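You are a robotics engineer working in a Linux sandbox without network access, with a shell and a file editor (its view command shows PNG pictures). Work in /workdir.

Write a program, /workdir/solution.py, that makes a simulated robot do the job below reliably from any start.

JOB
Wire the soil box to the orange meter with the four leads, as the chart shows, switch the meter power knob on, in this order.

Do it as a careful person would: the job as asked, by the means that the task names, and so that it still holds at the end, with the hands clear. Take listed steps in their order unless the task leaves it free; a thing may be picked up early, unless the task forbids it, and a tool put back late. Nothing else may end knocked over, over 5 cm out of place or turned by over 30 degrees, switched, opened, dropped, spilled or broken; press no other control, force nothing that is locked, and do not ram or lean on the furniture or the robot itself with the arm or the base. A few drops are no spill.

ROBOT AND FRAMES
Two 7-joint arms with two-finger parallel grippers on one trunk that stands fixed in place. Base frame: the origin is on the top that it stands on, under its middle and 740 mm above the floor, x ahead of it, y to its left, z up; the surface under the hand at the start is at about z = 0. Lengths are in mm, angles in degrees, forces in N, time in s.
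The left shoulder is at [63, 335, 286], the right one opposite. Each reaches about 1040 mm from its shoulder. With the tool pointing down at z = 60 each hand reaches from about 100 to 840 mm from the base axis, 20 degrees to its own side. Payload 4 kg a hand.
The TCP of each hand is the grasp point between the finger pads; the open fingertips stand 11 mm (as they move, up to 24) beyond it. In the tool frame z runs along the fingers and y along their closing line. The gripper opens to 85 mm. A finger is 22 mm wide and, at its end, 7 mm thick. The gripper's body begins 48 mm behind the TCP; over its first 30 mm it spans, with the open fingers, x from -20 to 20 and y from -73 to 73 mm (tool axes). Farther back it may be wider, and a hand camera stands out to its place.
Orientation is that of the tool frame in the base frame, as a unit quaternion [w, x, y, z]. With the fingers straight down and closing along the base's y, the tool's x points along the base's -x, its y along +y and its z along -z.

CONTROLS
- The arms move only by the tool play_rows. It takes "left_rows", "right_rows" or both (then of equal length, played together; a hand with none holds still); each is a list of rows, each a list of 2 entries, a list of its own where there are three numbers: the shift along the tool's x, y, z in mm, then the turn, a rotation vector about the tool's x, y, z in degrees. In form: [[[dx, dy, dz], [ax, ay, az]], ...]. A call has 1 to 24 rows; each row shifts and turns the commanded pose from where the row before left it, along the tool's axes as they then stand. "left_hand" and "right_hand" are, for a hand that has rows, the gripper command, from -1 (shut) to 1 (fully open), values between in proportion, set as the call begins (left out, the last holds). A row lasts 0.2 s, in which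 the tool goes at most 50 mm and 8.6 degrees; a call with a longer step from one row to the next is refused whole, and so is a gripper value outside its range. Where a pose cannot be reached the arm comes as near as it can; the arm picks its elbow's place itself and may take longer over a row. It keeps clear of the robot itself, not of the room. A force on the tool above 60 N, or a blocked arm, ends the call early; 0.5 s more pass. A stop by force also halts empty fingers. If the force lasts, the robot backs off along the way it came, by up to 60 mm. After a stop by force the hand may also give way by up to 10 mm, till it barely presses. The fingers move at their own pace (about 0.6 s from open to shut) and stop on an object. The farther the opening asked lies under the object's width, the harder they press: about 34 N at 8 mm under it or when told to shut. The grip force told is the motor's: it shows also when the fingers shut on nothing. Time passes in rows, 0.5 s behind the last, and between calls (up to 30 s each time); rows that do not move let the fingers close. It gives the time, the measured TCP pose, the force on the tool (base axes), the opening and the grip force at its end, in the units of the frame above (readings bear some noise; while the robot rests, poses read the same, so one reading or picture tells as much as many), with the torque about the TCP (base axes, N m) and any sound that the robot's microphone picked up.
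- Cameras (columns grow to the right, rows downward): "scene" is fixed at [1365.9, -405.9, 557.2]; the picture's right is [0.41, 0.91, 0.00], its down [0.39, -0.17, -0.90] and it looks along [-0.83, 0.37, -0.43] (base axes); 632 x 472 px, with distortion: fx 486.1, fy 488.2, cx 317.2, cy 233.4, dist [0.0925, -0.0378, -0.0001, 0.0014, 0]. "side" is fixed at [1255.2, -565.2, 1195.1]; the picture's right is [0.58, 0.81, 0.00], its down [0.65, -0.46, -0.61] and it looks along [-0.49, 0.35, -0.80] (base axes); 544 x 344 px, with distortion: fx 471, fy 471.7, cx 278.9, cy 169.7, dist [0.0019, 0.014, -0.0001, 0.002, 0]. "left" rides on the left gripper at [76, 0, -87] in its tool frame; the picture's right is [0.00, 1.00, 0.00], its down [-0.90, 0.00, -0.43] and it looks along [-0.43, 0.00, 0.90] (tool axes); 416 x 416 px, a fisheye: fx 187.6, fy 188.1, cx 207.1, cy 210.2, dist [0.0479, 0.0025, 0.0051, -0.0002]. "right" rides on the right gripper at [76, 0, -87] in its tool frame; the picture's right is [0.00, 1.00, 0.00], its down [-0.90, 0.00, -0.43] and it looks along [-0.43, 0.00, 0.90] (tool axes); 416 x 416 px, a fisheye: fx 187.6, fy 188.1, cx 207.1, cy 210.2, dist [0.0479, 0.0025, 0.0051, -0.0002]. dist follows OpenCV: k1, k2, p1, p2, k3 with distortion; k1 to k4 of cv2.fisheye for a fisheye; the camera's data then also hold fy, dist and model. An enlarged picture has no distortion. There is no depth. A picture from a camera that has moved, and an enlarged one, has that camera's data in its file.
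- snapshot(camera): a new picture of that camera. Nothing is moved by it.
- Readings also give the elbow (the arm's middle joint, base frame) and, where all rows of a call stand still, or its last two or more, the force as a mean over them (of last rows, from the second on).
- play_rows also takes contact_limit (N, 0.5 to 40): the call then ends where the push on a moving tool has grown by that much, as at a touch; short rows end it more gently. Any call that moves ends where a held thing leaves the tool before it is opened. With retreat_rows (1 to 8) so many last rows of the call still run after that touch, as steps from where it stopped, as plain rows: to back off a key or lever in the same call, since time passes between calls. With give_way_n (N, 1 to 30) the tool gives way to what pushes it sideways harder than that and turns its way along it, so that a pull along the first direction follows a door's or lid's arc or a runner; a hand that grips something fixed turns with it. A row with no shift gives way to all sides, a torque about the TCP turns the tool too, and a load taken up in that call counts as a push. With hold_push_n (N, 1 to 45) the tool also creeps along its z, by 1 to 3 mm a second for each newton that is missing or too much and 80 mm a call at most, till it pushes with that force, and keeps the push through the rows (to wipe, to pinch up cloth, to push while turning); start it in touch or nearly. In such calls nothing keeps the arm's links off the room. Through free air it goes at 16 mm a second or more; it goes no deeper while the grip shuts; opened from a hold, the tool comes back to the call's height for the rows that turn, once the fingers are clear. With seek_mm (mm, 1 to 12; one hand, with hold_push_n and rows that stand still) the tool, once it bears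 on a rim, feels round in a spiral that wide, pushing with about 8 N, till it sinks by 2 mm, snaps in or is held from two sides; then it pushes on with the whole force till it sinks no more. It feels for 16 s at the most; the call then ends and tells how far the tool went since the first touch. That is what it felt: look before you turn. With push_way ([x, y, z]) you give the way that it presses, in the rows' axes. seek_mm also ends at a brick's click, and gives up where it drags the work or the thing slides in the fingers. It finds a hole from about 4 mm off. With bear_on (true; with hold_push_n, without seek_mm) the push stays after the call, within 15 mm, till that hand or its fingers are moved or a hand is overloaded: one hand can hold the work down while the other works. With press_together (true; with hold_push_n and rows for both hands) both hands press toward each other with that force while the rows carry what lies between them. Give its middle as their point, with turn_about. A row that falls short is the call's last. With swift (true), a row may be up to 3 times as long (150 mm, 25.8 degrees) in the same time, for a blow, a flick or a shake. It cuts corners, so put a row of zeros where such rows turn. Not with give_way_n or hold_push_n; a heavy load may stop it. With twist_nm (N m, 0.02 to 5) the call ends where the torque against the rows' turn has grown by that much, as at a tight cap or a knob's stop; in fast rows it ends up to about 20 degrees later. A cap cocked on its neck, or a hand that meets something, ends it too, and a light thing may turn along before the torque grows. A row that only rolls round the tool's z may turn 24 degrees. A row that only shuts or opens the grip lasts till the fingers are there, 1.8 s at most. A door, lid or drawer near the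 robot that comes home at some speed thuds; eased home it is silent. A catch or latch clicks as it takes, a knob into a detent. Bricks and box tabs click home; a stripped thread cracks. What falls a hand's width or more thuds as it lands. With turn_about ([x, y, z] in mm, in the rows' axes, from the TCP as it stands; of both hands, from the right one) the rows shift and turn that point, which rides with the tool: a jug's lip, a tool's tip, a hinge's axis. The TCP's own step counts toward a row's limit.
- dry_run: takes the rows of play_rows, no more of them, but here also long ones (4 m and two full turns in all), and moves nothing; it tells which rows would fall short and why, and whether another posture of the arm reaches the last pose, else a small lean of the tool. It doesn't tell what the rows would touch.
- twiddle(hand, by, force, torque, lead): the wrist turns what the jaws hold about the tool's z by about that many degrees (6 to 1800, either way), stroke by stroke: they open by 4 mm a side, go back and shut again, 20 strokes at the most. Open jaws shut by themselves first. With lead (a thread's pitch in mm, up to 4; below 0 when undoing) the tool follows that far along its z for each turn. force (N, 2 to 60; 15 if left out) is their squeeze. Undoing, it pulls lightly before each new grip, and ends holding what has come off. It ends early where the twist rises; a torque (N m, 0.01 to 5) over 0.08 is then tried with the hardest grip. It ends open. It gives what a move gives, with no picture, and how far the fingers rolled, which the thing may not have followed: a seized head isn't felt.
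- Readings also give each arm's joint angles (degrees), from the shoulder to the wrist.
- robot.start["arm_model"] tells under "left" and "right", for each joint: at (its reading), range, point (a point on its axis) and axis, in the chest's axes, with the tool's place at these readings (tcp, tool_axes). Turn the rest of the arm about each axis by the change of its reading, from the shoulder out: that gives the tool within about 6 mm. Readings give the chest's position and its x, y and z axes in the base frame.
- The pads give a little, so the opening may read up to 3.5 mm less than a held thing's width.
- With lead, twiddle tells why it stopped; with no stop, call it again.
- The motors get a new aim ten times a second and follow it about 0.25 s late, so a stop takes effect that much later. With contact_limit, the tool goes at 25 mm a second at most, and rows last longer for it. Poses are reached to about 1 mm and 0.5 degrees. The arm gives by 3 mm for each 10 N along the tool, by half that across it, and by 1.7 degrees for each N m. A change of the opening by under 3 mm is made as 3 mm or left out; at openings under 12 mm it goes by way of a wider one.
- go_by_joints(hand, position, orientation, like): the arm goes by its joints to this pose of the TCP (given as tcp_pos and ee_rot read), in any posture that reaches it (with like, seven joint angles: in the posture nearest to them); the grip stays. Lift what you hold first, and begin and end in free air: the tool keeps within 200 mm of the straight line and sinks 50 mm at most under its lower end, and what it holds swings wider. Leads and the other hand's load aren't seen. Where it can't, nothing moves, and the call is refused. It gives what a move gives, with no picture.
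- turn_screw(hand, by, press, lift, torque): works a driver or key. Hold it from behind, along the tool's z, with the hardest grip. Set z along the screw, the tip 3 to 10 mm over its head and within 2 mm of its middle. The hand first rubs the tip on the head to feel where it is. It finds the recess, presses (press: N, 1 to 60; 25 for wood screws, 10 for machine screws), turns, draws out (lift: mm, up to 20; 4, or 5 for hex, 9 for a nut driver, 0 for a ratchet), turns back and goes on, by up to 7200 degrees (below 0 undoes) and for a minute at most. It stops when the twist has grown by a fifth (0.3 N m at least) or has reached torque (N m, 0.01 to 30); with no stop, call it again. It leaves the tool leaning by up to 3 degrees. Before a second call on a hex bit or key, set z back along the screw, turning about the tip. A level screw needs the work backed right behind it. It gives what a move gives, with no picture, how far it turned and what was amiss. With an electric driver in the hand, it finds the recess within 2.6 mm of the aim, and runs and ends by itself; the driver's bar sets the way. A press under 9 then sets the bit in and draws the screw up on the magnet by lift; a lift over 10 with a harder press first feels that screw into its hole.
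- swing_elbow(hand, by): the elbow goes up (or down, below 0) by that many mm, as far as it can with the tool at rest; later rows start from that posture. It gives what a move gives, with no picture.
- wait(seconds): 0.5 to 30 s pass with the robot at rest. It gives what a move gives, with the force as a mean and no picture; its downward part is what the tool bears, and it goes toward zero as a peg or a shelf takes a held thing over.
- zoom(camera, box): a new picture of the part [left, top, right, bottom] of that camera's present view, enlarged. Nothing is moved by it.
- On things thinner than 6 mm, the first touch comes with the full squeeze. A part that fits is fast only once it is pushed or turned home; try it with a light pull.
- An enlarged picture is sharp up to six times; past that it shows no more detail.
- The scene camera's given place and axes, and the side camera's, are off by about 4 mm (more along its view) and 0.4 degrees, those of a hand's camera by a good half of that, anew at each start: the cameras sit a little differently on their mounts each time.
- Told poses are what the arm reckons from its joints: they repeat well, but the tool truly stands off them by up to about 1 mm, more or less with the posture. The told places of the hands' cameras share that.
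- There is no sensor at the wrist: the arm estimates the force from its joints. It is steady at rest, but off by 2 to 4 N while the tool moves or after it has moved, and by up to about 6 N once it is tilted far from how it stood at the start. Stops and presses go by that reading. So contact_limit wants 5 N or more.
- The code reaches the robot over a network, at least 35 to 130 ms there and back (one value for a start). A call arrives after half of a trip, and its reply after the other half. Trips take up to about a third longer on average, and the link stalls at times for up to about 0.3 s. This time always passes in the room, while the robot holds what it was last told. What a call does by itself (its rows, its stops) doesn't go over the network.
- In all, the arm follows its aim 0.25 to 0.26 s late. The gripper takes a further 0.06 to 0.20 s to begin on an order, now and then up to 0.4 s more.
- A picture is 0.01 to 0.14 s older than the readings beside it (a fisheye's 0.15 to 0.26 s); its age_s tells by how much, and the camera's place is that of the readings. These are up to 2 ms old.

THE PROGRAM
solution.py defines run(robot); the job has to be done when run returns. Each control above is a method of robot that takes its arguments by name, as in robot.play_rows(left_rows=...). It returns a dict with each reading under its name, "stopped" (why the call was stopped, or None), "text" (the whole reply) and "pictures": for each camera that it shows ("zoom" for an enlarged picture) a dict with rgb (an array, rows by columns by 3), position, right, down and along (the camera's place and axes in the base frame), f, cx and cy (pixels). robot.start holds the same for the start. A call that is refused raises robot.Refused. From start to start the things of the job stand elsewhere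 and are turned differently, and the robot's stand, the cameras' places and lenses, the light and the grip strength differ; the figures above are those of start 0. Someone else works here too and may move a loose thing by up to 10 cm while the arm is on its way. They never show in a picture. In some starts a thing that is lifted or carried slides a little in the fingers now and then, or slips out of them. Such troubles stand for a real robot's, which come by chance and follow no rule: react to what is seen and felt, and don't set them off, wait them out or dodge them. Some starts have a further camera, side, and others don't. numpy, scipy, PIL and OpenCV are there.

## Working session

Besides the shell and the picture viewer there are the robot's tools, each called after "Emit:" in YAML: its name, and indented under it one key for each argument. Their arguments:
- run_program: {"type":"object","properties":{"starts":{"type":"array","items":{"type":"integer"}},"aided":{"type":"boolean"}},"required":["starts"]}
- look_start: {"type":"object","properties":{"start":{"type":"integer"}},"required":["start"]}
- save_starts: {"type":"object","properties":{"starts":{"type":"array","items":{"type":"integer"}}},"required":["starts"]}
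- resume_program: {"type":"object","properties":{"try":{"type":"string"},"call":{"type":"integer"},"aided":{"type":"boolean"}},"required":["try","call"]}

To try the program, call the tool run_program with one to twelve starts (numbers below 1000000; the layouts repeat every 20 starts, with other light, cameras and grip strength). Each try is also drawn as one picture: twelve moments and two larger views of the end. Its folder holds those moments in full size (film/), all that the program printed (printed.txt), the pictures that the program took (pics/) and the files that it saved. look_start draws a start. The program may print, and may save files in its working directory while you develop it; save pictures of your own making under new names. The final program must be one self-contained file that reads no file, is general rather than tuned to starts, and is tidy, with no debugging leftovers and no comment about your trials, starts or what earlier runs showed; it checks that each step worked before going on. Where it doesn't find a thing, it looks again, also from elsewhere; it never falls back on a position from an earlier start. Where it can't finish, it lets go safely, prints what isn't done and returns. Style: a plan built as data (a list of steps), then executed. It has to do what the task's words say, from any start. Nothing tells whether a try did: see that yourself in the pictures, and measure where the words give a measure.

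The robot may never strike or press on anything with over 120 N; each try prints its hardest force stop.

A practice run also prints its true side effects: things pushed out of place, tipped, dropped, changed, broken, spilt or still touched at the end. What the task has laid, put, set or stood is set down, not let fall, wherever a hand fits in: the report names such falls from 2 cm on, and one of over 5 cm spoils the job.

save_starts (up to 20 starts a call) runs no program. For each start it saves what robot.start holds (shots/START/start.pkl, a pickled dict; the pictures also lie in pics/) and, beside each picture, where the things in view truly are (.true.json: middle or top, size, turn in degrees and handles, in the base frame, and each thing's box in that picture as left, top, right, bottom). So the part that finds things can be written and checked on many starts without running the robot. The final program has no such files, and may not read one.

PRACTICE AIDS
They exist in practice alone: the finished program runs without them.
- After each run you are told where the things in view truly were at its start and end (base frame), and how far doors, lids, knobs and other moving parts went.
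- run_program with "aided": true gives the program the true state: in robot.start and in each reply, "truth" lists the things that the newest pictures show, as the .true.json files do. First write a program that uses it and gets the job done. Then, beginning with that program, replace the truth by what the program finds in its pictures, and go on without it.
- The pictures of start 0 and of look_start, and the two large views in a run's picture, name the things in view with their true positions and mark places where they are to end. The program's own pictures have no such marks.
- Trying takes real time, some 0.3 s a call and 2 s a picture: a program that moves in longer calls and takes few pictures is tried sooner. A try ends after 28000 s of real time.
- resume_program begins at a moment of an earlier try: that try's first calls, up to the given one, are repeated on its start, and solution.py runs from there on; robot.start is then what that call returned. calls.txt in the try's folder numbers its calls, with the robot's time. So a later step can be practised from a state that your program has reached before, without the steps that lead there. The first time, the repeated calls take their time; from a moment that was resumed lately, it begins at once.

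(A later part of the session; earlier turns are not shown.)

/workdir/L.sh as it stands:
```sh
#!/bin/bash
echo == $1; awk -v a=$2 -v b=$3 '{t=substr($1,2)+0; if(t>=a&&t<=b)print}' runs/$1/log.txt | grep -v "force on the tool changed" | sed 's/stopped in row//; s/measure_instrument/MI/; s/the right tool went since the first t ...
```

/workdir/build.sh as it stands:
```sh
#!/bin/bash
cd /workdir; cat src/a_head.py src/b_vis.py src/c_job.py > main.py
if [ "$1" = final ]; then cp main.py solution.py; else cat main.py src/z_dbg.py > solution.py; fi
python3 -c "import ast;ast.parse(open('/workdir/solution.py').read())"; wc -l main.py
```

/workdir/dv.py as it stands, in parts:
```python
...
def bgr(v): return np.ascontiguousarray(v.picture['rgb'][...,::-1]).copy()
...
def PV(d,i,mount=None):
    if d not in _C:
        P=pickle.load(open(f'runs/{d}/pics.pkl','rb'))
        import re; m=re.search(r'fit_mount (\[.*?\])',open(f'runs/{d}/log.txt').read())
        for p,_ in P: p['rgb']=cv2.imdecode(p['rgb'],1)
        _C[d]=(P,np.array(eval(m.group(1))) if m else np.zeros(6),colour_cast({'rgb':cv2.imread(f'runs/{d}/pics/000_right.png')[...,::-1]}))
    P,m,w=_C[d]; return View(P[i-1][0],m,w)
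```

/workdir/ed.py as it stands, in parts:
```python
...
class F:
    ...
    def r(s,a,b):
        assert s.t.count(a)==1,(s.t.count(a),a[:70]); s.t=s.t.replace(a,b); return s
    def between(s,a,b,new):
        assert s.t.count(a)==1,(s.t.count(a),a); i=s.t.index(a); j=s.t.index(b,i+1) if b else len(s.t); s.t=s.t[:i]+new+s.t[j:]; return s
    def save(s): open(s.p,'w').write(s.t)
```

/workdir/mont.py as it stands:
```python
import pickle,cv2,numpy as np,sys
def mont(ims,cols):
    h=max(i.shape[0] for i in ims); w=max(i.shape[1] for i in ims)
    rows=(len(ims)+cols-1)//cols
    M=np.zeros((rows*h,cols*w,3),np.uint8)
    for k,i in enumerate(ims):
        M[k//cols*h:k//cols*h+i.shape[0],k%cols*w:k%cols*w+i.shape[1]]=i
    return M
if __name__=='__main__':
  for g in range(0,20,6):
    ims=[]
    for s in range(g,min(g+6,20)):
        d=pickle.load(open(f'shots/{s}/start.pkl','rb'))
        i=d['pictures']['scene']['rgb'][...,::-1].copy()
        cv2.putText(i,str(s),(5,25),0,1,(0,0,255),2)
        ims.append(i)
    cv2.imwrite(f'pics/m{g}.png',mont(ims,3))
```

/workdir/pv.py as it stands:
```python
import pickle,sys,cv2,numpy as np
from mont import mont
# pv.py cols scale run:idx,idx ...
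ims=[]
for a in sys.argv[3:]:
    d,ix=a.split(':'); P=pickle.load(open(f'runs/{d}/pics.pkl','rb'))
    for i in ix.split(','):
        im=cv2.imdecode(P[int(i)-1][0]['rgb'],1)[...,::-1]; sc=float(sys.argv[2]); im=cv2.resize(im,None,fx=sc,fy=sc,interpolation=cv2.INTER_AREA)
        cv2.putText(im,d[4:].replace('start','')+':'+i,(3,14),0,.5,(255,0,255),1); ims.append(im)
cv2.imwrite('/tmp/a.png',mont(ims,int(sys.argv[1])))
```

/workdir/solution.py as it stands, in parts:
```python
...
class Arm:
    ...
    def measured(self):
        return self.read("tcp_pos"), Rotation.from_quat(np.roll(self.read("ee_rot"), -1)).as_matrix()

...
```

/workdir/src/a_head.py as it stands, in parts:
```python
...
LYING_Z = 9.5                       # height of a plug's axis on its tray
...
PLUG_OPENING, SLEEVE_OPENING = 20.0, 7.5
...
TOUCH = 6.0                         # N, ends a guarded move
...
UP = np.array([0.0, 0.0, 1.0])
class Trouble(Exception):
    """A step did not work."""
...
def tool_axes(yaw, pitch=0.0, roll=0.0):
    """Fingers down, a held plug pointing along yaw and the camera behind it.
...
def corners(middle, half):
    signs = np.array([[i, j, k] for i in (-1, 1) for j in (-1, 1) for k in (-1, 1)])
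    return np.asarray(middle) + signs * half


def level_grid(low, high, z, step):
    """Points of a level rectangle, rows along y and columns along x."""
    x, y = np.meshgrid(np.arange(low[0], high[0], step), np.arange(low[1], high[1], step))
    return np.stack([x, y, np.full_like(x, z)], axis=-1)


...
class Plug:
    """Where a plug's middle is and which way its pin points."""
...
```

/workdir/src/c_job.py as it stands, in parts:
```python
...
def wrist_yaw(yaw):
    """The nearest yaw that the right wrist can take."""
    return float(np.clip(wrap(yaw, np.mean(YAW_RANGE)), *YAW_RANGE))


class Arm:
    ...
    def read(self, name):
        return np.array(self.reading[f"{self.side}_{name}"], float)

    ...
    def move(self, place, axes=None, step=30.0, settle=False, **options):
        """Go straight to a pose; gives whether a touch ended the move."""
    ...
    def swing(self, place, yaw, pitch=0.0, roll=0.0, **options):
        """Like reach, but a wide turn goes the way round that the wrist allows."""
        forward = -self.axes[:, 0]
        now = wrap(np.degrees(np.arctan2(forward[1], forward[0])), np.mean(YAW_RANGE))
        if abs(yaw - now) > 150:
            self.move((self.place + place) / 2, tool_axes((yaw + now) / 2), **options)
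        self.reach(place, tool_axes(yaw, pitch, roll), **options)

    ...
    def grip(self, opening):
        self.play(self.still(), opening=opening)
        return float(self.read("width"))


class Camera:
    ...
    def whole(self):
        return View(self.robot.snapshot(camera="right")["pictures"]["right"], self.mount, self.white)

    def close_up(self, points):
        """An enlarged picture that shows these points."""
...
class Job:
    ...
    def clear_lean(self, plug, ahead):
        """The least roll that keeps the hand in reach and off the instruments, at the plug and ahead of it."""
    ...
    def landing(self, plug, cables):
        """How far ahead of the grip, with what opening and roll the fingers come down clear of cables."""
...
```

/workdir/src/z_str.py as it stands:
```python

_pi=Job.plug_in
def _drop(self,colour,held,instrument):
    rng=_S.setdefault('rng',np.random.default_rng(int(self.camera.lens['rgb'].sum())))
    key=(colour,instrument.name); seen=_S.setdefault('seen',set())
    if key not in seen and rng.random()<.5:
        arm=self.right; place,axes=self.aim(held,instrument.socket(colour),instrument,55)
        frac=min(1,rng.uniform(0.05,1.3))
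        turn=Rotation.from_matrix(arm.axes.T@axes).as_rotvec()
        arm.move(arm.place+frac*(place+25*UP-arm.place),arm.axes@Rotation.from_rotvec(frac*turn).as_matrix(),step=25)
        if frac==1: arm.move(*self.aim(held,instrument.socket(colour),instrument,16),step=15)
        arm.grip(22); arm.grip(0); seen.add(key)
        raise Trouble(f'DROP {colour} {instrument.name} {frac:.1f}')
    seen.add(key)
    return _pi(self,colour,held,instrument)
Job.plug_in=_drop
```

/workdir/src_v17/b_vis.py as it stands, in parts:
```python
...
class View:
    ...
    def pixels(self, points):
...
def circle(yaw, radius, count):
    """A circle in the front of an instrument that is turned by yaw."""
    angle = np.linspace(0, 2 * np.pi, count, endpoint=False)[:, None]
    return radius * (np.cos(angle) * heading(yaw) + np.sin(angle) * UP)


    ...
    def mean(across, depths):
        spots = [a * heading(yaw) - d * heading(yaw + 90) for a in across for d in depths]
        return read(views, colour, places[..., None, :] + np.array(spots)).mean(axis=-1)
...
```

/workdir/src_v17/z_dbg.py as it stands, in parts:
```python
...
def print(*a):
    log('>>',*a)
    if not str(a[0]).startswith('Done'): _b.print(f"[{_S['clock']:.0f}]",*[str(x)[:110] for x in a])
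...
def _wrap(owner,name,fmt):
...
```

View /tmp/a.png

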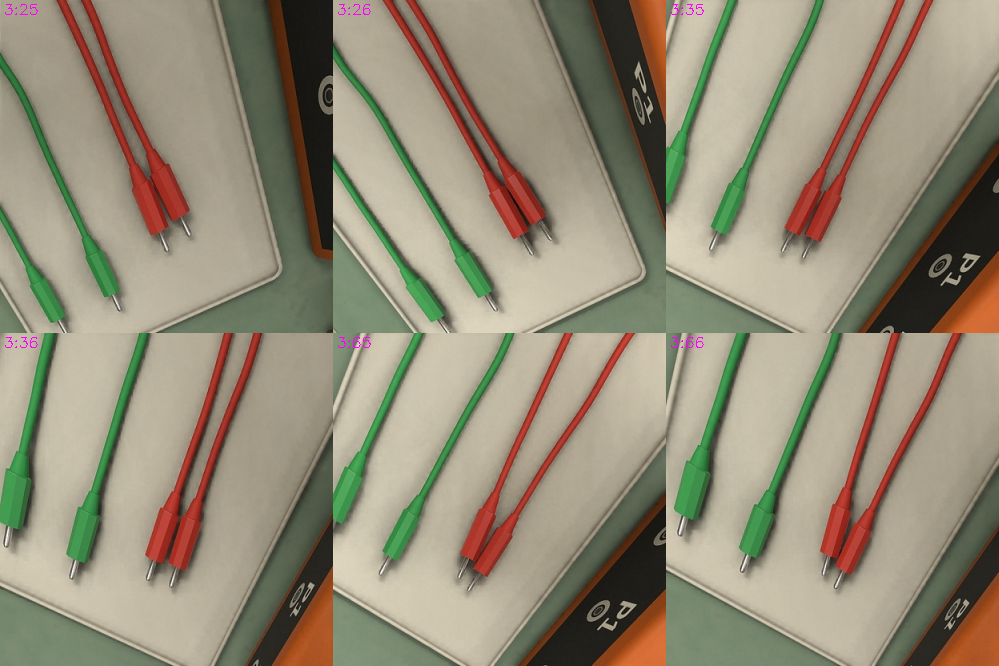

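```bash
cd /workdir && cp -r src src_v18 && cat ed.py && cat > /tmp/e.py <<'EOF'
import sys; sys.path.insert(0,'/workdir')
from ed import F
F('b_vis.py').r('''def fit_mount(sightings):''','''def spot_cable(view, colour, plug):
    """Stretches where a cable of that colour runs alone, the nearest first, each pointing toward the plug."""
    grid = level_grid(plug.place[:2] - 140, plug.place[:2] + 140, LYING_Z, 1.5)
    own = view.read(colour, grid) > 0.5
    crowding = ndimage.uniform_filter(1.0 * (view.read("lead", grid) > 0.5), 27)
    places = grid[own & (crowding > 0.07) & (crowding < 0.16)]
    for place in sorted(places, key=lambda place: np.linalg.norm(place - plug.place))[::10]:
        stretch = grid[own & (np.linalg.norm(grid - place, axis=-1) < 15)]
        middle = stretch.mean(axis=0)
        way = np.linalg.svd(stretch - middle)[2][0]
        x, y, _ = way * np.sign(way @ (plug.place - middle))
        yield Plug(middle, np.degrees(np.arctan2(y, x)))


def fit_mount(sightings):''').save()
F('c_job.py').r('''        for ahead, opening in sorted(options, key=cost):
            roll = self.clear_lean(plug, ahead)
            if roll is not None:
                return ahead, opening, roll
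        raise Trouble("there is no room for the hand at the plug")
''','''        for ahead, opening in sorted(options, key=cost):
            roll = self.clear_lean(plug, ahead)
            if roll is not None:
                return ahead, opening, roll
        return None

    def draw_out(self, colour, plug):
        """Pull a plug into the open by its cable."""
        arm, self.grasps = self.right, 0
        for stretch in spot_cable(self.camera.close_up(corners(plug.place, [140, 140, 0])), colour, plug):
            roll = self.clear_lean(stretch, 0)
            if roll is None or abs(roll) > 8:
                continue
            angles = wrist_yaw(stretch.yaw), 0, roll
            down = tool_axes(*angles)[:, 2]
            arm.swing(stretch.place - 90 * down, *angles, opening=PLUG_OPENING + 8)
            if arm.move(stretch.place - 10 * down, step=4, contact_limit=TOUCH):
                arm.move(arm.place + 0.6 * UP)
            arm.grip(0)
            goal = arm.place - 55 * stretch.axis
            goal[1] = min(goal[1], *(instrument.place[1] - 90 for instrument in self.instruments))
            arm.move(goal + 20 * UP, step=5, contact_limit=2 * TOUCH)
            arm.move([*arm.place[:2], goal[2] + 4], step=5, contact_limit=TOUCH)
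            return
''').r('''        if self.grasps % 3 == 2:    # the shortest way has failed twice
''','''        if self.grasps:             # the shortest way has failed
''').r('''        ahead, opening, roll = self.landing(plug, cables)
        self.grasps += 1
''','''        landing = self.landing(plug, cables)
        if landing is None or self.grasps == 2:
            self.draw_out(colour, plug)
            raise Trouble(f"the {colour} plug couldn't be taken where it lay")
        ahead, opening, roll = landing
        self.grasps += 1
''').r('''with what opening and roll the fingers come down clear of cables."""''','''with what opening and roll the fingers come down clear; or None."""''').r('''                if attempt > 2:
''','''                if attempt % 8 > 3:
''').save()
F('a_head.py').r('TRIES = 6','TRIES = 10').save()
EOF
python3 /tmp/e.py && ./build.sh && cat dv.py
```

```text
import re
class F:
    def __init__(s,p): s.p='/workdir/src/'+p; s.t=open(s.p).read()
    def r(s,a,b):
        assert s.t.count(a)==1,(s.t.count(a),a[:70]); s.t=s.t.replace(a,b); return s
    def between(s,a,b,new):
        assert s.t.count(a)==1,(s.t.count(a),a); i=s.t.index(a); j=s.t.index(b,i+1) if b else len(s.t); s.t=s.t[:i]+new+s.t[j:]; return s
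    def save(s): open(s.p,'w').write(s.t)
1099 main.py
import pickle,time,sys
exec(open('src/a_head.py').read()+open('src/b_vis.py').read())
from mont import mont
np.set_printoptions(precision=1,suppress=True,linewidth=200)
def L(s,n): return pickle.load(open(f'runs/008_start{s}/{n}.pkl','rb'))
def outline(im,v,p,col=(255,0,255)):
    h,w=im.shape[:2]; px=np.stack(np.meshgrid(np.arange(w),np.arange(h)),-1).reshape(-1,2)
    g=outside_plug(v.eye,v.eye+100*v.rays(px),p).reshape(h,w)<0
    im[g&~ndimage.binary_erosion(g)]=col
    cv2.circle(im,tuple(int(round(x)) for x in v.pixels(p.place+PIN_TIP*p.axis)),2,col,-1)
def bgr(v): return np.ascontiguousarray(v.picture['rgb'][...,::-1]).copy()
def lay(v,n): return cv2.cvtColor(np.uint8(255*v.layer(n).clip(0,1)),cv2.COLOR_GRAY2BGR)
_C={}
def PV(d,i,mount=None):
    if d not in _C:
        P=pickle.load(open(f'runs/{d}/pics.pkl','rb'))
        import re; m=re.search(r'fit_mount (\[.*?\])',open(f'runs/{d}/log.txt').read())
        for p,_ in P: p['rgb']=cv2.imdecode(p['rgb'],1)
        _C[d]=(P,np.array(eval(m.group(1))) if m else np.zeros(6),colour_cast({'rgb':cv2.imread(f'runs/{d}/pics/000_right.png')[...,::-1]}))
    P,m,w=_C[d]; return View(P[i-1][0],m,w)
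```

```bash
cd /workdir && python3 - <<'EOF'
import sys; sys.path.insert(0,'/workdir')
from ed import F
F('z_dbg.py').r("_wrap(Job,'look_at_hand'","_wrap(Job,'draw_out',lambda r,j,c,p:(j.right.measured()[0],j.right.read('width')))\n_wrap(Job,'look_at_hand'").save()
EOF
./build.sh && cat src/z_str.py >> solution.py
```

```text
1099 main.py
```

Emit:
run_program:
  starts: [3,9,7,11,14,2]
  aided: true

```text
start 3: the program ran to its end; ended at 743 s after 679 calls; force stops 0; side effects: none; picture: runs/019_start3/film.png
truly, at the start (base frame, mm): red lead middle [306.0, -198.0, 6.0]; red plug middle [469.0, -214.0, 10.0], turned -89.0 degrees; red plug middle [469.0, -175.0, 10.0], turned -89.0 degrees; yellow lead middle [809.0, -196.0, 6.0]; yellow plug middle [647.0, -224.0, 10.0], turned 93.0 degrees; yellow plug middle [645.0, -184.0, 10.0], turned 93.0 degrees; green lead middle [308.0, -278.0, 6.0]; green plug middle [471.0, -294.0, 10.0], turned -89.0 degrees; green plug middle [470.0, -255.0, 10.0], turned -89.0 degrees; blue lead middle [812.0, -276.0, 6.0]; blue plug middle [651.0, -304.0, 10.0], turned 93.0 degrees; blue plug middle [649.0, -264.0, 10.0], turned 93.0 degrees; meter power knob middle [470.0, -78.0, 97.0], turned to 0.0 degrees (shut 0.0, open 120.0); wiring chart middle [549.0, 208.0, 133.0], turned -1.0 degrees; resistivity meter middle [410.0, -65.0, 44.0], turned 0.0 degrees; left lead tray middle [337.0, -237.0, 4.0], turned 1.0 degrees
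truly, at the end (base frame, mm): red lead middle [474.0, -286.0, 16.0]; red plug middle [605.0, -140.0, 40.0], turned 0.0 degrees; red plug middle [335.0, -142.0, 40.0], turned 0.0 degrees; yellow lead middle [623.0, -257.0, 21.0]; yellow plug middle [435.0, -142.0, 40.0], turned 0.0 degrees; yellow plug middle [676.0, -140.0, 40.0], turned 0.0 degrees; green lead middle [615.0, -289.0, 17.0]; green plug middle [745.0, -140.0, 40.0], turned 0.0 degrees; green plug middle [485.0, -143.0, 40.0], turned 0.0 degrees; blue lead middle [604.0, -249.0, 25.0]; blue plug middle [385.0, -142.0, 40.0], turned -3.0 degrees; blue plug middle [815.0, -141.0, 40.0], turned -1.0 degrees; meter power knob middle [470.0, -78.0, 97.0], turned to 120.0 degrees (shut 0.0, open 120.0); wiring chart middle [549.0, 208.0, 133.0], turned -1.0 degrees; soil box middle [711.0, -86.0, 35.0], turned 0.0 degrees; resistivity meter middle [410.0, -65.0, 44.0], turned 0.0 degrees
truly, parts that move: meter power knob turns from 0 (shut) to 120 (open) degrees: 0 at the start, 0 to 120 on the way, 120 at the end
[117] Trying again: DROP yellow soil box 0.5
[203] Trying again: DROP red soil box 0.9
[339] Trying again: DROP green meter 0.1
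[475] Trying again: DROP green soil box 0.8
[500] Trying again: the fingers don't get round the green plug
[526] Trying again: the green plug sits badly in the hand
[542] Trying again: the green plug couldn't be taken where it lay
[628] Trying again: DROP yellow meter 0.4
end 743.2 real 1438

start 9: the program ran to its end; ended at 221 s after 194 calls; force stops 0; side effects: none; picture: runs/019_start9/film.png
truly, at the start (base frame, mm): red lead middle [300.0, -218.0, 6.0]; red plug middle [463.0, -218.0, 10.0], turned -83.0 degrees; red plug middle [459.0, -178.0, 10.0], turned -83.0 degrees; yellow lead middle [811.0, -212.0, 6.0]; yellow plug middle [649.0, -233.0, 10.0], turned 90.0 degrees; yellow plug middle [648.0, -193.0, 10.0], turned 90.0 degrees; green lead middle [309.0, -297.0, 6.0]; green plug middle [473.0, -297.0, 10.0], turned -83.0 degrees; green plug middle [468.0, -257.0, 10.0], turned -83.0 degrees; blue lead middle [811.0, -292.0, 6.0]; blue plug middle [649.0, -313.0, 10.0], turned 90.0 degrees; blue plug middle [649.0, -273.0, 10.0], turned 90.0 degrees; meter power knob middle [470.0, -78.0, 97.0], turned to 0.0 degrees (shut 0.0, open 120.0); wiring chart middle [531.0, 205.0, 133.0], turned 0.0 degrees; resistivity meter middle [410.0, -65.0, 44.0], turned 0.0 degrees; left lead tray middle [334.0, -254.0, 4.0], turned 7.0 degrees
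truly, at the end (base frame, mm): red lead middle [280.0, -239.0, 6.0]; red plug middle [440.0, -220.0, 10.0], turned -81.0 degrees; red plug middle [439.0, -207.0, 10.0], turned -76.0 degrees; yellow lead middle [811.0, -212.0, 6.0]; yellow plug middle [649.0, -233.0, 10.0], turned 90.0 degrees; yellow plug middle [648.0, -193.0, 10.0], turned 90.0 degrees; green lead middle [309.0, -297.0, 6.0]; green plug middle [473.0, -297.0, 10.0], turned -83.0 degrees; green plug middle [468.0, -258.0, 10.0], turned -83.0 degrees; blue lead middle [811.0, -292.0, 6.0]; blue plug middle [649.0, -313.0, 10.0], turned 90.0 degrees; blue plug middle [649.0, -273.0, 10.0], turned 90.0 degrees; meter power knob middle [470.0, -78.0, 97.0], turned to 0.0 degrees (shut 0.0, open 120.0); resistivity meter middle [410.0, -65.0, 44.0], turned 0.0 degrees; left lead tray middle [334.0, -254.0, 4.0], turned 7.0 degrees; soil box middle [710.0, -85.0, 35.0], turned 0.0 degrees
truly, parts that move: meter power knob turns from 0 (shut) to 120 (open) degrees: 0 at the start, 0 to 0 on the way, 0 at the end
[61] Trying again: DROP red meter 0.9
[75] Trying again: the red plug couldn't be taken where it lay
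[86] Trying again: the red plug couldn't be taken where it lay
[102] Trying again: the red plug couldn't be taken where it lay
[126] Trying again: the red plug couldn't be taken where it lay
[146] Trying again: the red plug couldn't be taken where it lay
[171] Trying again: the red plug couldn't be taken where it lay
[195] Trying again: the red plug couldn't be taken where it lay
[206] Trying again: the red plug couldn't be taken where it lay
[217] Trying again: the red plug couldn't be taken where it lay
[219] Stopped: the red lead isn't in the meter
[219] Not done: plug the red lead into the meter; plug the yellow lead into the soil box; plug the red lead into the
end 220.9 real 239

start 7: the program ran to its end; ended at 982 s after 871 calls; force stops 0; side effects: none; picture: runs/019_start7/film.png
truly, at the start (base frame, mm): red lead middle [310.0, -206.0, 6.0]; red plug middle [471.0, -236.0, 10.0], turned -94.0 degrees; red plug middle [474.0, -196.0, 10.0], turned -94.0 degrees; yellow lead middle [808.0, -226.0, 6.0]; yellow plug middle [645.0, -238.0, 10.0], turned 87.0 degrees; yellow plug middle [647.0, -198.0, 10.0], turned 87.0 degrees; green lead middle [305.0, -286.0, 6.0]; green plug middle [466.0, -316.0, 10.0], turned -94.0 degrees; green plug middle [468.0, -276.0, 10.0], turned -94.0 degrees; blue lead middle [804.0, -305.0, 6.0]; blue plug middle [641.0, -318.0, 10.0], turned 87.0 degrees; blue plug middle [643.0, -278.0, 10.0], turned 87.0 degrees; meter power knob middle [466.0, -74.0, 97.0], turned to 0.0 degrees (shut 0.0, open 120.0); resistivity meter middle [406.0, -60.0, 44.0], turned -1.0 degrees; left lead tray middle [337.0, -248.0, 4.0], turned -4.0 degrees; wiring chart middle [532.0, 201.0, 133.0], turned 0.0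 degrees
truly, at the end (base frame, mm): red lead middle [473.0, -255.0, 20.0]; red plug middle [330.0, -136.0, 40.0], turned 0.0 degrees; red plug middle [600.0, -134.0, 40.0], turned -2.0 degrees; yellow lead middle [563.0, -248.0, 19.0]; yellow plug middle [430.0, -137.0, 40.0], turned 0.0 degrees; yellow plug middle [670.0, -136.0, 40.0], turned -2.0 degrees; green lead middle [576.0, -280.0, 19.0]; green plug middle [740.0, -139.0, 40.0], turned -2.0 degrees; green plug middle [480.0, -138.0, 40.0], turned -1.0 degrees; blue lead middle [592.0, -247.0, 21.0]; blue plug middle [380.0, -137.0, 40.0], turned 0.0 degrees; blue plug middle [810.0, -140.0, 40.0], turned -2.0 degrees; meter power knob middle [466.0, -74.0, 97.0], turned to 120.0 degrees (shut 0.0, open 120.0); soil box middle [707.0, -83.0, 35.0], turned -2.0 degrees; right lead tray middle [775.0, -264.0, 4.0], turned -3.0 degrees; resistivity meter middle [406.0, -60.0, 44.0], turned -1.0 degrees
truly, parts that move: meter power knob turns from 0 (shut) to 120 (open) degrees: 0 at the start, 0 to 120 on the way, 120 at the end
[61] Trying again: DROP red meter 0.8
[77] Trying again: no loose red plug is found
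[108] Trying again: the red plug sits badly in the hand
[141] Trying again: the red plug sits badly in the hand
[178] Trying again: the red plug couldn't be taken where it lay
[326] Trying again: DROP red soil box 0.5
[447] Trying again: the red plug doesn't snap into the soil box
[514] Trying again: DROP blue soil box 1.0
[622] Trying again: DROP green meter 0.4
[770] Trying again: DROP green soil box 0.7
[867] Trying again: DROP yellow meter 1.0
[893] Trying again: the yellow plug couldn't be taken where it lay
end 981.8 real 1759

start 11: the program ran to its end; ended at 700 s after 621 calls; force stops 0; side effects: none; picture: runs/019_start11/film.png
truly, at the start (base frame, mm): red lead middle [315.0, -215.0, 6.0]; red plug middle [478.0, -234.0, 10.0], turned -90.0 degrees; red plug middle [478.0, -195.0, 10.0], turned -90.0 degrees; yellow lead middle [805.0, -215.0, 6.0]; yellow plug middle [642.0, -236.0, 10.0], turned 90.0 degrees; yellow plug middle [642.0, -195.0, 10.0], turned 90.0 degrees; green lead middle [315.0, -295.0, 6.0]; green plug middle [478.0, -314.0, 10.0], turned -90.0 degrees; green plug middle [478.0, -275.0, 10.0], turned -90.0 degrees; blue lead middle [805.0, -295.0, 6.0]; blue plug middle [642.0, -316.0, 10.0], turned 90.0 degrees; blue plug middle [642.0, -275.0, 10.0], turned 90.0 degrees; meter power knob middle [470.0, -78.0, 97.0], turned to 0.0 degrees (shut 0.0, open 120.0); wiring chart middle [529.0, 205.0, 133.0], turned 0.0 degrees; resistivity meter middle [410.0, -65.0, 44.0], turned 0.0 degrees
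truly, at the end (base frame, mm): red lead middle [479.0, -286.0, 16.0]; red plug middle [606.0, -140.0, 40.0], turned 0.0 degrees; red plug middle [335.0, -143.0, 40.0], turned 0.0 degrees; yellow lead middle [569.0, -257.0, 21.0]; yellow plug middle [435.0, -142.0, 40.0], turned 0.0 degrees; yellow plug middle [676.0, -141.0, 40.0], turned 0.0 degrees; green lead middle [618.0, -288.0, 17.0]; green plug middle [746.0, -141.0, 40.0], turned 0.0 degrees; green plug middle [485.0, -142.0, 40.0], turned 0.0 degrees; blue lead middle [597.0, -250.0, 20.0]; blue plug middle [385.0, -143.0, 40.0], turned 1.0 degrees; blue plug middle [815.0, -141.0, 40.0], turned -1.0 degrees; meter power knob middle [470.0, -78.0, 97.0], turned to 120.0 degrees (shut 0.0, open 120.0); soil box middle [711.0, -86.0, 35.0], turned 0.0 degrees; resistivity meter middle [410.0, -65.0, 44.0], turned 0.0 degrees; left lead tray middle [345.0, -255.0, 4.0], turned 0.0 degrees
truly, parts that move: meter power knob turns from 0 (shut) to 120 (open) degrees: 0 at the start, 0 to 120 on the way, 120 at the end
[169] Trying again: DROP red soil box 0.4
[251] Trying again: DROP blue soil box 1.0
[281] Trying again: the blue plug couldn't be taken where it lay
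[366] Trying again: DROP green meter 0.7
[501] Trying again: DROP green soil box 1.0
[527] Trying again: the green plug couldn't be taken where it lay
[616] Trying again: DROP yellow meter 0.4
end 700.4 real 1258

start 14: the program ran to its end; ended at 738 s after 673 calls; force stops 0; side effects: none; picture: runs/019_start14/film.png
truly, at the start (base frame, mm): red lead middle [295.0, -199.0, 6.0]; red plug middle [457.0, -225.0, 10.0], turned -92.0 degrees; red plug middle [459.0, -185.0, 10.0], turned -92.0 degrees; yellow lead middle [819.0, -200.0, 6.0]; yellow plug middle [656.0, -221.0, 10.0], turned 90.0 degrees; yellow plug middle [656.0, -181.0, 10.0], turned 90.0 degrees; green lead middle [292.0, -279.0, 6.0]; green plug middle [454.0, -305.0, 10.0], turned -92.0 degrees; green plug middle [456.0, -265.0, 10.0], turned -92.0 degrees; blue lead middle [819.0, -280.0, 6.0]; blue plug middle [657.0, -301.0, 10.0], turned 90.0 degrees; blue plug middle [656.0, -261.0, 10.0], turned 90.0 degrees; meter power knob middle [470.0, -78.0, 97.0], turned to 0.0 degrees (shut 0.0, open 120.0); resistivity meter middle [410.0, -65.0, 44.0], turned 0.0 degrees; left lead tray middle [323.0, -240.0, 4.0], turned -2.0 degrees; wiring chart middle [563.0, 209.0, 133.0], turned 0.0 degrees
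truly, at the end (base frame, mm): red lead middle [478.0, -271.0, 19.0]; red plug middle [342.0, -144.0, 40.0], turned 3.0 degrees; red plug middle [607.0, -140.0, 40.0], turned -1.0 degrees; yellow lead middle [570.0, -248.0, 22.0]; yellow plug middle [442.0, -140.0, 40.0], turned 3.0 degrees; yellow plug middle [677.0, -141.0, 40.0], turned -1.0 degrees; green lead middle [613.0, -288.0, 15.0]; green plug middle [747.0, -141.0, 40.0], turned -1.0 degrees; green plug middle [492.0, -137.0, 40.0], turned 3.0 degrees; blue lead middle [604.0, -222.0, 26.0]; blue plug middle [392.0, -142.0, 40.0], turned 3.0 degrees; blue plug middle [817.0, -143.0, 40.0], turned -1.0 degrees; meter power knob middle [474.0, -74.0, 97.0], turned to 120.0 degrees (shut 0.0, open 120.0); soil box middle [712.0, -87.0, 35.0], turned 0.0 degrees; resistivity meter middle [413.0, -63.0, 44.0], turned 3.0 degrees; right lead tray middle [790.0, -240.0, 4.0], turned 0.0 degrees
truly, parts that move: meter power knob turns from 0 (shut) to 120 (open) degrees: 0 at the start, 0 to 120 on the way, 120 at the end
[58] Trying again: DROP red meter 0.5
[91] Trying again: the fingers don't get round the red plug
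[122] Trying again: the fingers don't get round the red plug
[148] Trying again: the red plug couldn't be taken where it lay
[468] Trying again: DROP blue meter 0.2
[617] Trying again: DROP yellow meter 1.0
end 737.9 real 1501

start 2: the program ran to its end; ended at 788 s after 668 calls; force stops 0; side effects: none; picture: runs/019_start2/film.png
truly, at the start (base frame, mm): red lead middle [311.0, -209.0, 6.0]; red plug middle [474.0, -218.0, 10.0], turned -86.0 degrees; red plug middle [472.0, -179.0, 10.0], turned -86.0 degrees; yellow lead middle [805.0, -215.0, 6.0]; yellow plug middle [642.0, -235.0, 10.0], turned 90.0 degrees; yellow plug middle [642.0, -195.0, 10.0], turned 90.0 degrees; green lead middle [316.0, -289.0, 6.0]; green plug middle [479.0, -298.0, 10.0], turned -86.0 degrees; green plug middle [477.0, -258.0, 10.0], turned -86.0 degrees; blue lead middle [805.0, -295.0, 6.0]; blue plug middle [642.0, -315.0, 10.0], turned 90.0 degrees; blue plug middle [642.0, -275.0, 10.0], turned 90.0 degrees; meter power knob middle [470.0, -78.0, 97.0], turned to 0.0 degrees (shut 0.0, open 120.0); resistivity meter middle [410.0, -65.0, 44.0], turned 0.0 degrees; wiring chart middle [575.0, 198.0, 133.0], turned 1.0 degrees; left lead tray middle [343.0, -248.0, 4.0], turned 4.0 degrees
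truly, at the end (base frame, mm): red lead middle [475.0, -286.0, 16.0]; red plug middle [605.0, -140.0, 40.0], turned 0.0 degrees; red plug middle [335.0, -142.0, 40.0], turned 0.0 degrees; yellow lead middle [569.0, -250.0, 19.0]; yellow plug middle [435.0, -142.0, 40.0], turned 0.0 degrees; yellow plug middle [675.0, -140.0, 40.0], turned 0.0 degrees; green lead middle [620.0, -287.0, 17.0]; green plug middle [745.0, -141.0, 40.0], turned 0.0 degrees; green plug middle [485.0, -143.0, 40.0], turned 0.0 degrees; blue lead middle [599.0, -249.0, 20.0]; blue plug middle [385.0, -142.0, 40.0], turned 1.0 degrees; blue plug middle [815.0, -141.0, 40.0], turned -1.0 degrees; meter power knob middle [470.0, -78.0, 97.0], turned to 120.0 degrees (shut 0.0, open 120.0); soil box middle [711.0, -86.0, 35.0], turned 0.0 degrees; resistivity meter middle [410.0, -65.0, 44.0], turned 0.0 degrees; left lead tray middle [343.0, -248.0, 4.0], turned 4.0 degrees
truly, parts that move: meter power knob turns from 0 (shut) to 120 (open) degrees: 0 at the start, 0 to 120 on the way, 120 at the end
[125] Trying again: DROP yellow soil box 1.0
[152] Trying again: the yellow plug couldn't be taken where it lay
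[242] Trying again: DROP red soil box 0.3
[332] Trying again: DROP blue soil box 0.5
[357] Trying again: the fingers don't get round the blue plug
[455] Trying again: DROP green meter 0.5
[542] Trying again: DROP blue meter 1.0
end 787.5 real 1387
```

```bash
cd /workdir && ./L.sh 019_start9 55 230 " MI |Done|line_up|push|back_up" | head -70
```

```text
== 019_start9
[56s c37 p18] look_at_hand P[4.4 0.6 -21.5] y0.0 p-0.0 0.83 12.0
[61s c40 p18] grip 0 0.00 25.0 [343.3 -215.3 86. ]
[61s c40 p18] >> Trying again: DROP red meter 0.9
[62s c41 p18] grip 0 0.00 25.4 [343.3 -215.3 86. ]
[70s c51 p24] survey {'red': [P[446. -215.5 9.5] y85.5 p0.0, P[381.4 -228.3 9.5] y193.5 p0.0]}
[75s c55 p26] measure_plug red P[439.6 -213.8 19.8] y235.9 p27.5 TRUE [440.0, -220.0, 10.0] y9.0 t90
[75s c55 p26] landing None 494
[75s c56 p27] draw_out [412.2 -137. 137.8] 20.4
[75s c56 p27] >> Trying again: the red plug couldn't be taken where it lay
[81s c63 p31] survey {'red': [P[438.8 -211.6 9.5] y33.7 p-0.0, P[380.7 -228.3 9.5] y193.3 p0.0]}
[86s c67 p33] measure_plug red P[437.9 -211.3 19.7] y216.5 p33.5 TRUE [439.0, -207.0, 10.0] y14.0 t90
[86s c67 p33] landing None 367
[86s c68 p34] draw_out [478.5 -136.5 138.1] 19.5
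[86s c68 p34] >> Trying again: the red plug couldn't be taken where it lay
[97s c81 p42] survey {'red': [P[438.5 -210.7 9.5] y26.6 p0.0, P[380.6 -228.4 9.5] y193.3 p0.0]}
[102s c85 p44] measure_plug red P[438.3 -211.5 19. ] y218.3 p31.6 TRUE [439.0, -207.0, 10.0] y14.0 t90
[102s c85 p44] landing None 384
[102s c86 p45] draw_out [487.4 -140.6 137.9] 19.9
[102s c86 p45] >> Trying again: the red plug couldn't be taken where it lay
[111s c96 p51] survey {'red': [P[438. -211.2 9.5] y31.3 p0.0, P[381.9 -228.3 9.5] y193.4 p0.0]}
[126s c105 p55] measure_plug red P[437.5 -211.1 20.7] y215.7 p32.1 TRUE [439.0, -207.0, 10.0] y14.0 t90
[126s c105 p55] landing None 370
[126s c106 p56] draw_out [481.4 -137.7 138.1] 20.4
[126s c106 p56] >> Trying again: the red plug couldn't be taken where it lay
[131s c113 p60] survey {'red': [P[439. -211.9 9.5] y33.5 p-0.0, P[382. -228.2 9.5] y193.3 p0.0]}
[146s c122 p64] measure_plug red P[438.2 -211.3 20.6] y216.1 p33.2 TRUE [439.0, -207.0, 10.0] y14.0 t90
[146s c122 p64] landing None 350
[146s c123 p65] draw_out [479.7 -136.4 138.3] 19.5
[146s c123 p65] >> Trying again: the red plug couldn't be taken where it lay
[157s c136 p73] survey {'red': [P[438.6 -210.6 9.5] y26.6 p0.0, P[382.3 -228.3 9.5] y193.2 p0.0]}
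[171s c145 p77] measure_plug red P[438.1 -211.2 20.7] y217.7 p31.8 TRUE [439.0, -207.0, 10.0] y14.0 t90
[171s c145 p77] landing None 364
[171s c146 p78] draw_out [487. -140.7 138.2] 19.9
[171s c146 p78] >> Trying again: the red plug couldn't be taken where it lay
[180s c156 p84] survey {'red': [P[437.7 -211. 9.5] y30.8 p-0.0, P[381.5 -228.5 9.5] y193.4 p0.0]}
[195s c165 p88] measure_plug red P[437.5 -211.1 20.4] y215.5 p30.2 TRUE [439.0, -207.0, 10.0] y14.0 t90
[195s c165 p88] landing None 366
[195s c166 p89] draw_out [480.7 -137.4 138.6] 20.4
[195s c166 p89] >> Trying again: the red plug couldn't be taken where it lay
[201s c173 p93] survey {'red': [P[438.9 -211.6 9.5] y33.7 p-0.0, P[380.8 -228.2 9.5] y193.2 p0.0]}
[206s c177 p95] measure_plug red P[438.1 -211.2 19.4] y217.3 p33.0 TRUE [439.0, -207.0, 10.0] y14.0 t90
[206s c177 p95] landing None 377
[206s c178 p96] draw_out [477.8 -135.9 138.5] 19.9
[206s c178 p96] >> Trying again: the red plug couldn't be taken where it lay
[211s c185 p100] survey {'red': [P[438.8 -210.7 9.5] y27.3 p0.0, P[375.7 -229.1 9.5] y192.8 p0.0]}
[217s c189 p102] measure_plug red P[438.2 -211.1 19.6] y217.4 p32.4 TRUE [439.0, -207.0, 10.0] y14.0 t90
[217s c189 p102] landing None 372
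[217s c190 p103] draw_out [485.6 -139.9 139. ] 19.5
[217s c190 p103] >> Trying again: the red plug couldn't be taken where it lay
[219s c192 p103] >> Stopped: the red lead isn't in the meter
[219s c192 p103] >> Not done: plug the red lead into the meter; plug the yellow lead into the soil box; plug the red lead into the soil box; plug the blue lead into the soil box; plug the green lead i
```

```bash
cd /workdir && ./L.sh 019_start7 55 180 " MI |Done|line_up|push|back_up" | head -40; ./L.sh 019_start7 380 480 " MI |Done|back_up" | head -50
```

```text
== 019_start7
[56s c36 p18] look_at_hand P[3. 0.8 -19.4] y-0.0 p-0.0 0.84 12.0
[61s c39 p18] grip 0 0.00 32.2 [360.5 -205. 83.3]
[61s c39 p18] >> Trying again: DROP red meter 0.8
[61s c40 p18] grip 0 0.00 31.9 [360.5 -205. 83.3]
[72s c53 p26] survey {'red': [P[451.4 -226.4 9.5] y54.3 p0.0]}
[77s c57 p28] >> Trying again: no loose red plug is found
[88s c70 p36] survey {'red': [P[449.6 -223.4 9.5] y30.5 p0.0]}
[93s c74 p38] measure_plug red P[448.8 -218.1 10.3] y1.5 p0.0 TRUE [450.0, -219.0, 10.0] y2.0 t90
[93s c74 p38] landing (30, 20.0, 0) 541
[106s c83 p38] grip 0 12.00 39.3 [447.5 -217.7 30.8]
[108s c85 p39] >> Trying again: the red plug sits badly in the hand
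[109s c86 p39] grip 0 11.50 40.3 [442. -218.1 79.7]
[120s c97 p43] survey {'red': [P[432.4 -218.3 9.5] y0.7 p0.0, P[427.2 -242.2 9.5] y0.2 p0.0]}
[126s c101 p45] measure_plug red P[433.3 -218.1 9.6] y1.5 p0.0 TRUE [434.0, -219.0, 10.0] y2.0 t90
[126s c101 p45] landing (33, 20.0, 0) 109
[139s c110 p45] grip 0 12.00 39.6 [429.1 -217.9 29.3]
[141s c112 p46] >> Trying again: the red plug sits badly in the hand
[142s c113 p46] grip 0 11.50 39.7 [423.1 -217.7 79.5]
[154s c124 p50] survey {'red': [P[423.3 -218.1 9.5] y0.9 p0.0, P[417.3 -249. 9.5] y1.2 p-0.0]}
[160s c128 p52] measure_plug red P[417.7 -248.6 9.8] y1.5 p0.0 TRUE [419.0, -249.0, 10.0] y2.0 t90
[160s c128 p52] landing (33, 20.0, 0) 73
[174s c134 p53] grip 0 11.50 39.5 [423.7 -248.2 32.9]
[178s c136 p53] draw_out [478.8 -248.3 37.9] 11.5
[178s c136 p53] >> Trying again: the red plug couldn't be taken where it lay
== 019_start7
[382s c318 p90] push 48.00 False -0.1/0 0.1/4 -0.0/7 0.0/10 0.1/13 0.1/16 -0.0/19 pitch 4.70 [-4.1 -18.4 6.7]
[384s c321 p91] look_at_hand P[2.8 -0.3 -17.4] y0.0 p-0.0 0.83 11.5
[384s c321 p91] line_up [-0.3 0. 0. ] 0.97 TRUE [600.0, -154.0, 40.0] y89.0 t82
[392s c331 p91] push 48.00 False -0.1/0 -0.1/4 -0.0/6 -0.1/10 -0.0/12 0.0/15 -0.0/18 pitch 4.78 [-6.5 -17.7 6. ]
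[394s c334 p92] look_at_hand P[3.4 -0.7 -17.4] y0.0 p-0.0 0.83 11.5
[394s c334 p92] line_up [0.2 0.6 0. ] 0.96 TRUE [599.0, -153.0, 40.0] y89.0 t82
[404s c345 p92] push 48.00 False -0.1/0 -0.1/3 -0.1/7 -0.2/9 -0.1/13 -0.1/16 -0.1/19 pitch 4.62 [-4.7 -18.7 6.5]
[406s c348 p93] look_at_hand P[3.1 -0.8 -17.4] y0.0 p-0.0 0.83 11.5
[406s c348 p93] line_up [-0. -0.4 0. ] 0.94 TRUE [599.0, -152.0, 41.0] y89.0 t82
[425s c369 p93] ! 1 (right hand): the arm was blocked; the commanded pose []
[426s c371 p93] push 48.00 False 3.7/8 4.3/12 5.0/14 4.9/17 4.9/20 5.0/23 4.9/26 5.0/29 5.0/29 5.1/29 5.2/29 5.4/30 5.5/30 5.8/0 pitch 2.26 [-1.5 -0.1 0.5]
[430s c374 p93] grip 7.50 6.80 0.3 [598.4 -177.5 59.5]
[445s c392 p93] ! 1 (right hand): the arm was blocked (hand on something []
[447s c394 p93] push 48.00 False 6.4/6 7.1/9 7.1/13 7.2/14 7.2/18 7.5/21 7.5/24 7.5/27 7.2/27 7.1/27 7.2/28 7.2/28 7.3/28 7.5/-1 pitch 1.21 [-2.5 1.5 3.8]
[447s c394 p93] shove False
[447s c394 p93] >> Trying again: the red plug doesn't snap into the soil box
[454s c403 p97] survey {'red': [P[600.9 -144.2 40. ] y88.1 p0.0]}
[460s c408 p99] measure_plug red P[599.6 -143. 37.7] y87.9 p0.0 TRUE [599.0, -141.0, 39.0] y88.0 t93
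[472s c416 p99] grip 0 12.00 39.9 [599.5 -147.8 55.2]
```

```bash
cd /workdir && python3 pv.py 4 0.7 019_start9:27,34,32,33 019_start7:27,28,39,46
```

```text
(no output)
```

View /tmp/a.png

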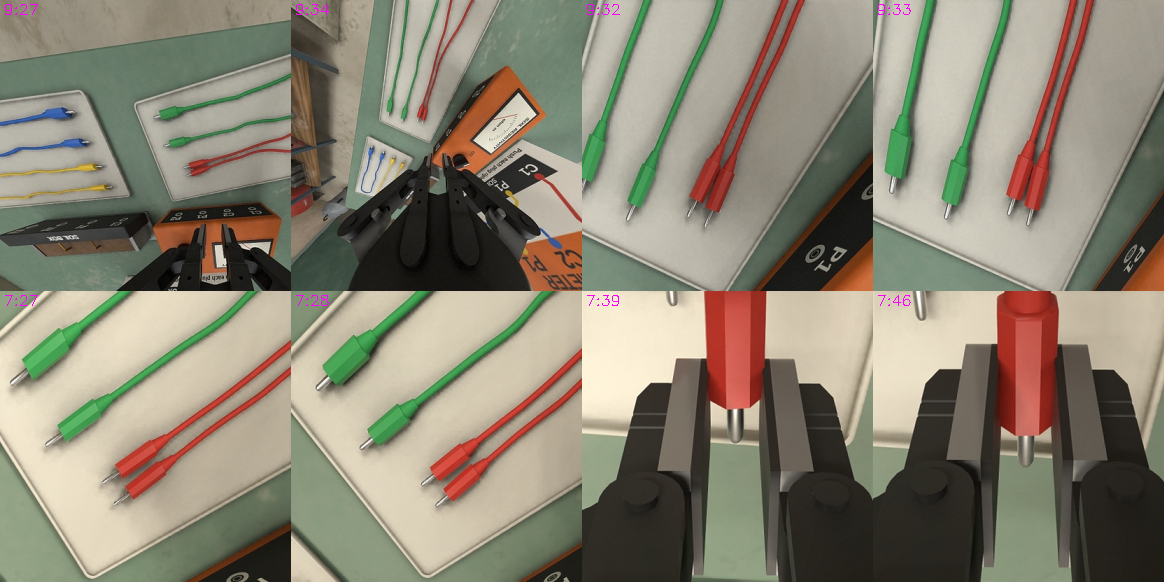

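```bash
cd /workdir && cat > /tmp/e.py <<'EOF'
import sys; sys.path.insert(0,'/workdir')
from ed import F
F('b_vis.py').between('def spot_cable(','def fit_mount(','''def spot_cable(view, colour, plug):
    """Stretches where a cable of that colour runs alone, the nearest first, each pointing toward the plug."""
    grid = level_grid(plug.place[:2] - 180, plug.place[:2] + 180, LYING_Z, 1.0)
    own, leads = view.read(colour, grid) > 0.5, view.read("lead", grid) > 0.5
    places = grid[own & (np.linalg.norm(grid - plug.place, axis=-1) > 40)]
    for place in sorted(places, key=lambda place: np.linalg.norm(place - plug.place))[::20]:
        near = grid[leads & (np.linalg.norm(grid - place, axis=-1) < 15)]
        middle = near.mean(axis=0)
        _, spreads, ways = np.linalg.svd(near - middle, full_matrices=False)
        if len(near) > 60 and spreads[1] < 0.22 * spreads[0]:
            x, y, _ = ways[0] * np.sign(ways[0] @ (plug.place - middle))
            yield Plug(middle, np.degrees(np.arctan2(y, x)))


''').save()
EOF
python3 /tmp/e.py && cat > /tmp/t.py <<'EOF'
import os; os.chdir('/workdir'); import sys; sys.path.insert(0,'.')
exec(open('dv.py').read())
ims=[]
for i in (27,34,45,56):
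    v=PV('019_start9',i); im=bgr(v); im=cv2.resize(im,None,fx=1.4,fy=1.4)
    t=time.time(); S=list(spot_cable(v,'red',Plug(np.array([438,-211,19.]),216))); print(i,len(S),time.time()-t,[(s.place[:2],round(s.yaw)) for s in S[:3]])
    for k,s in enumerate(S[::-1]): cv2.circle(im,tuple(int(x*1.4) for x in v.pixels(s.place)),2,(255,255,0) if k<len(S)-1 else (255,0,255),-1)
    ims.append(im)
cv2.imwrite('/tmp/a.png',mont(ims,2))
EOF
python3 /tmp/t.py
```

```text
27 9 0.20557856559753418 [(array([ 294. , -246.4]), 8), (array([ 287.9, -230.1]), -8), (array([ 287.1, -247.6]), 11)]
34 12 0.21779751777648926 [(array([ 287.1, -229.6]), -8), (array([ 287.8, -246.8]), 9), (array([ 281.8, -228.8]), -8)]
45 11 0.22737765312194824 [(array([ 289.8, -246.6]), 8), (array([ 284.2, -229.3]), -8), (array([ 278.9, -228.6]), -9)]
56 13 0.2162306308746338 [(array([ 294. , -230.3]), -7), (array([ 287.2, -229.5]), -8), (array([ 287.8, -246.7]), 10)]
```

View /tmp/a.png

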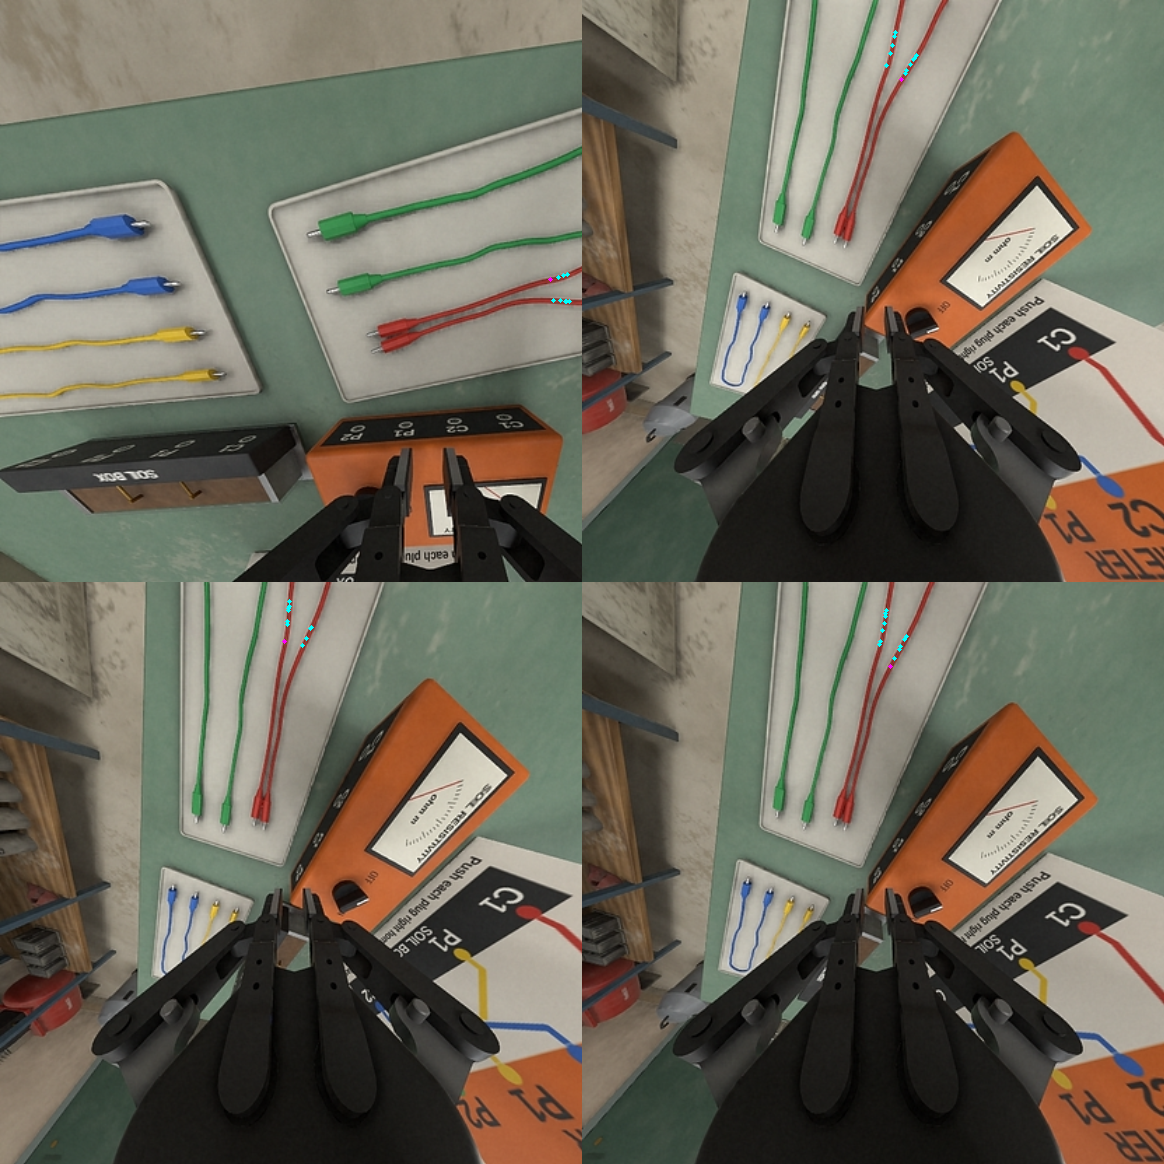

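```bash
cd /workdir && python3 - <<'EOF'
import sys; sys.path.insert(0,'/workdir')
from ed import F
F('c_job.py').r("spot_cable(self.camera.close_up(corners(plug.place, [140, 140, 0])), colour, plug)","spot_cable(self.camera.whole(), colour, plug)").save()
EOF
sed -e 's/rng.random()<.5/key[0]!="x" and len(seen)<2/' -e 's/rng.uniform(0.05,1.3)/rng.uniform(0.6,1.1)/' src/z_str.py > src/z_str2.py
cat >> src/z_str2.py <<'EOF'
_mp=make_plan
make_plan=lambda job:_mp(job)[:6]
EOF
./build.sh && cat src/z_str2.py >> solution.py
```

```text
1099 main.py
```

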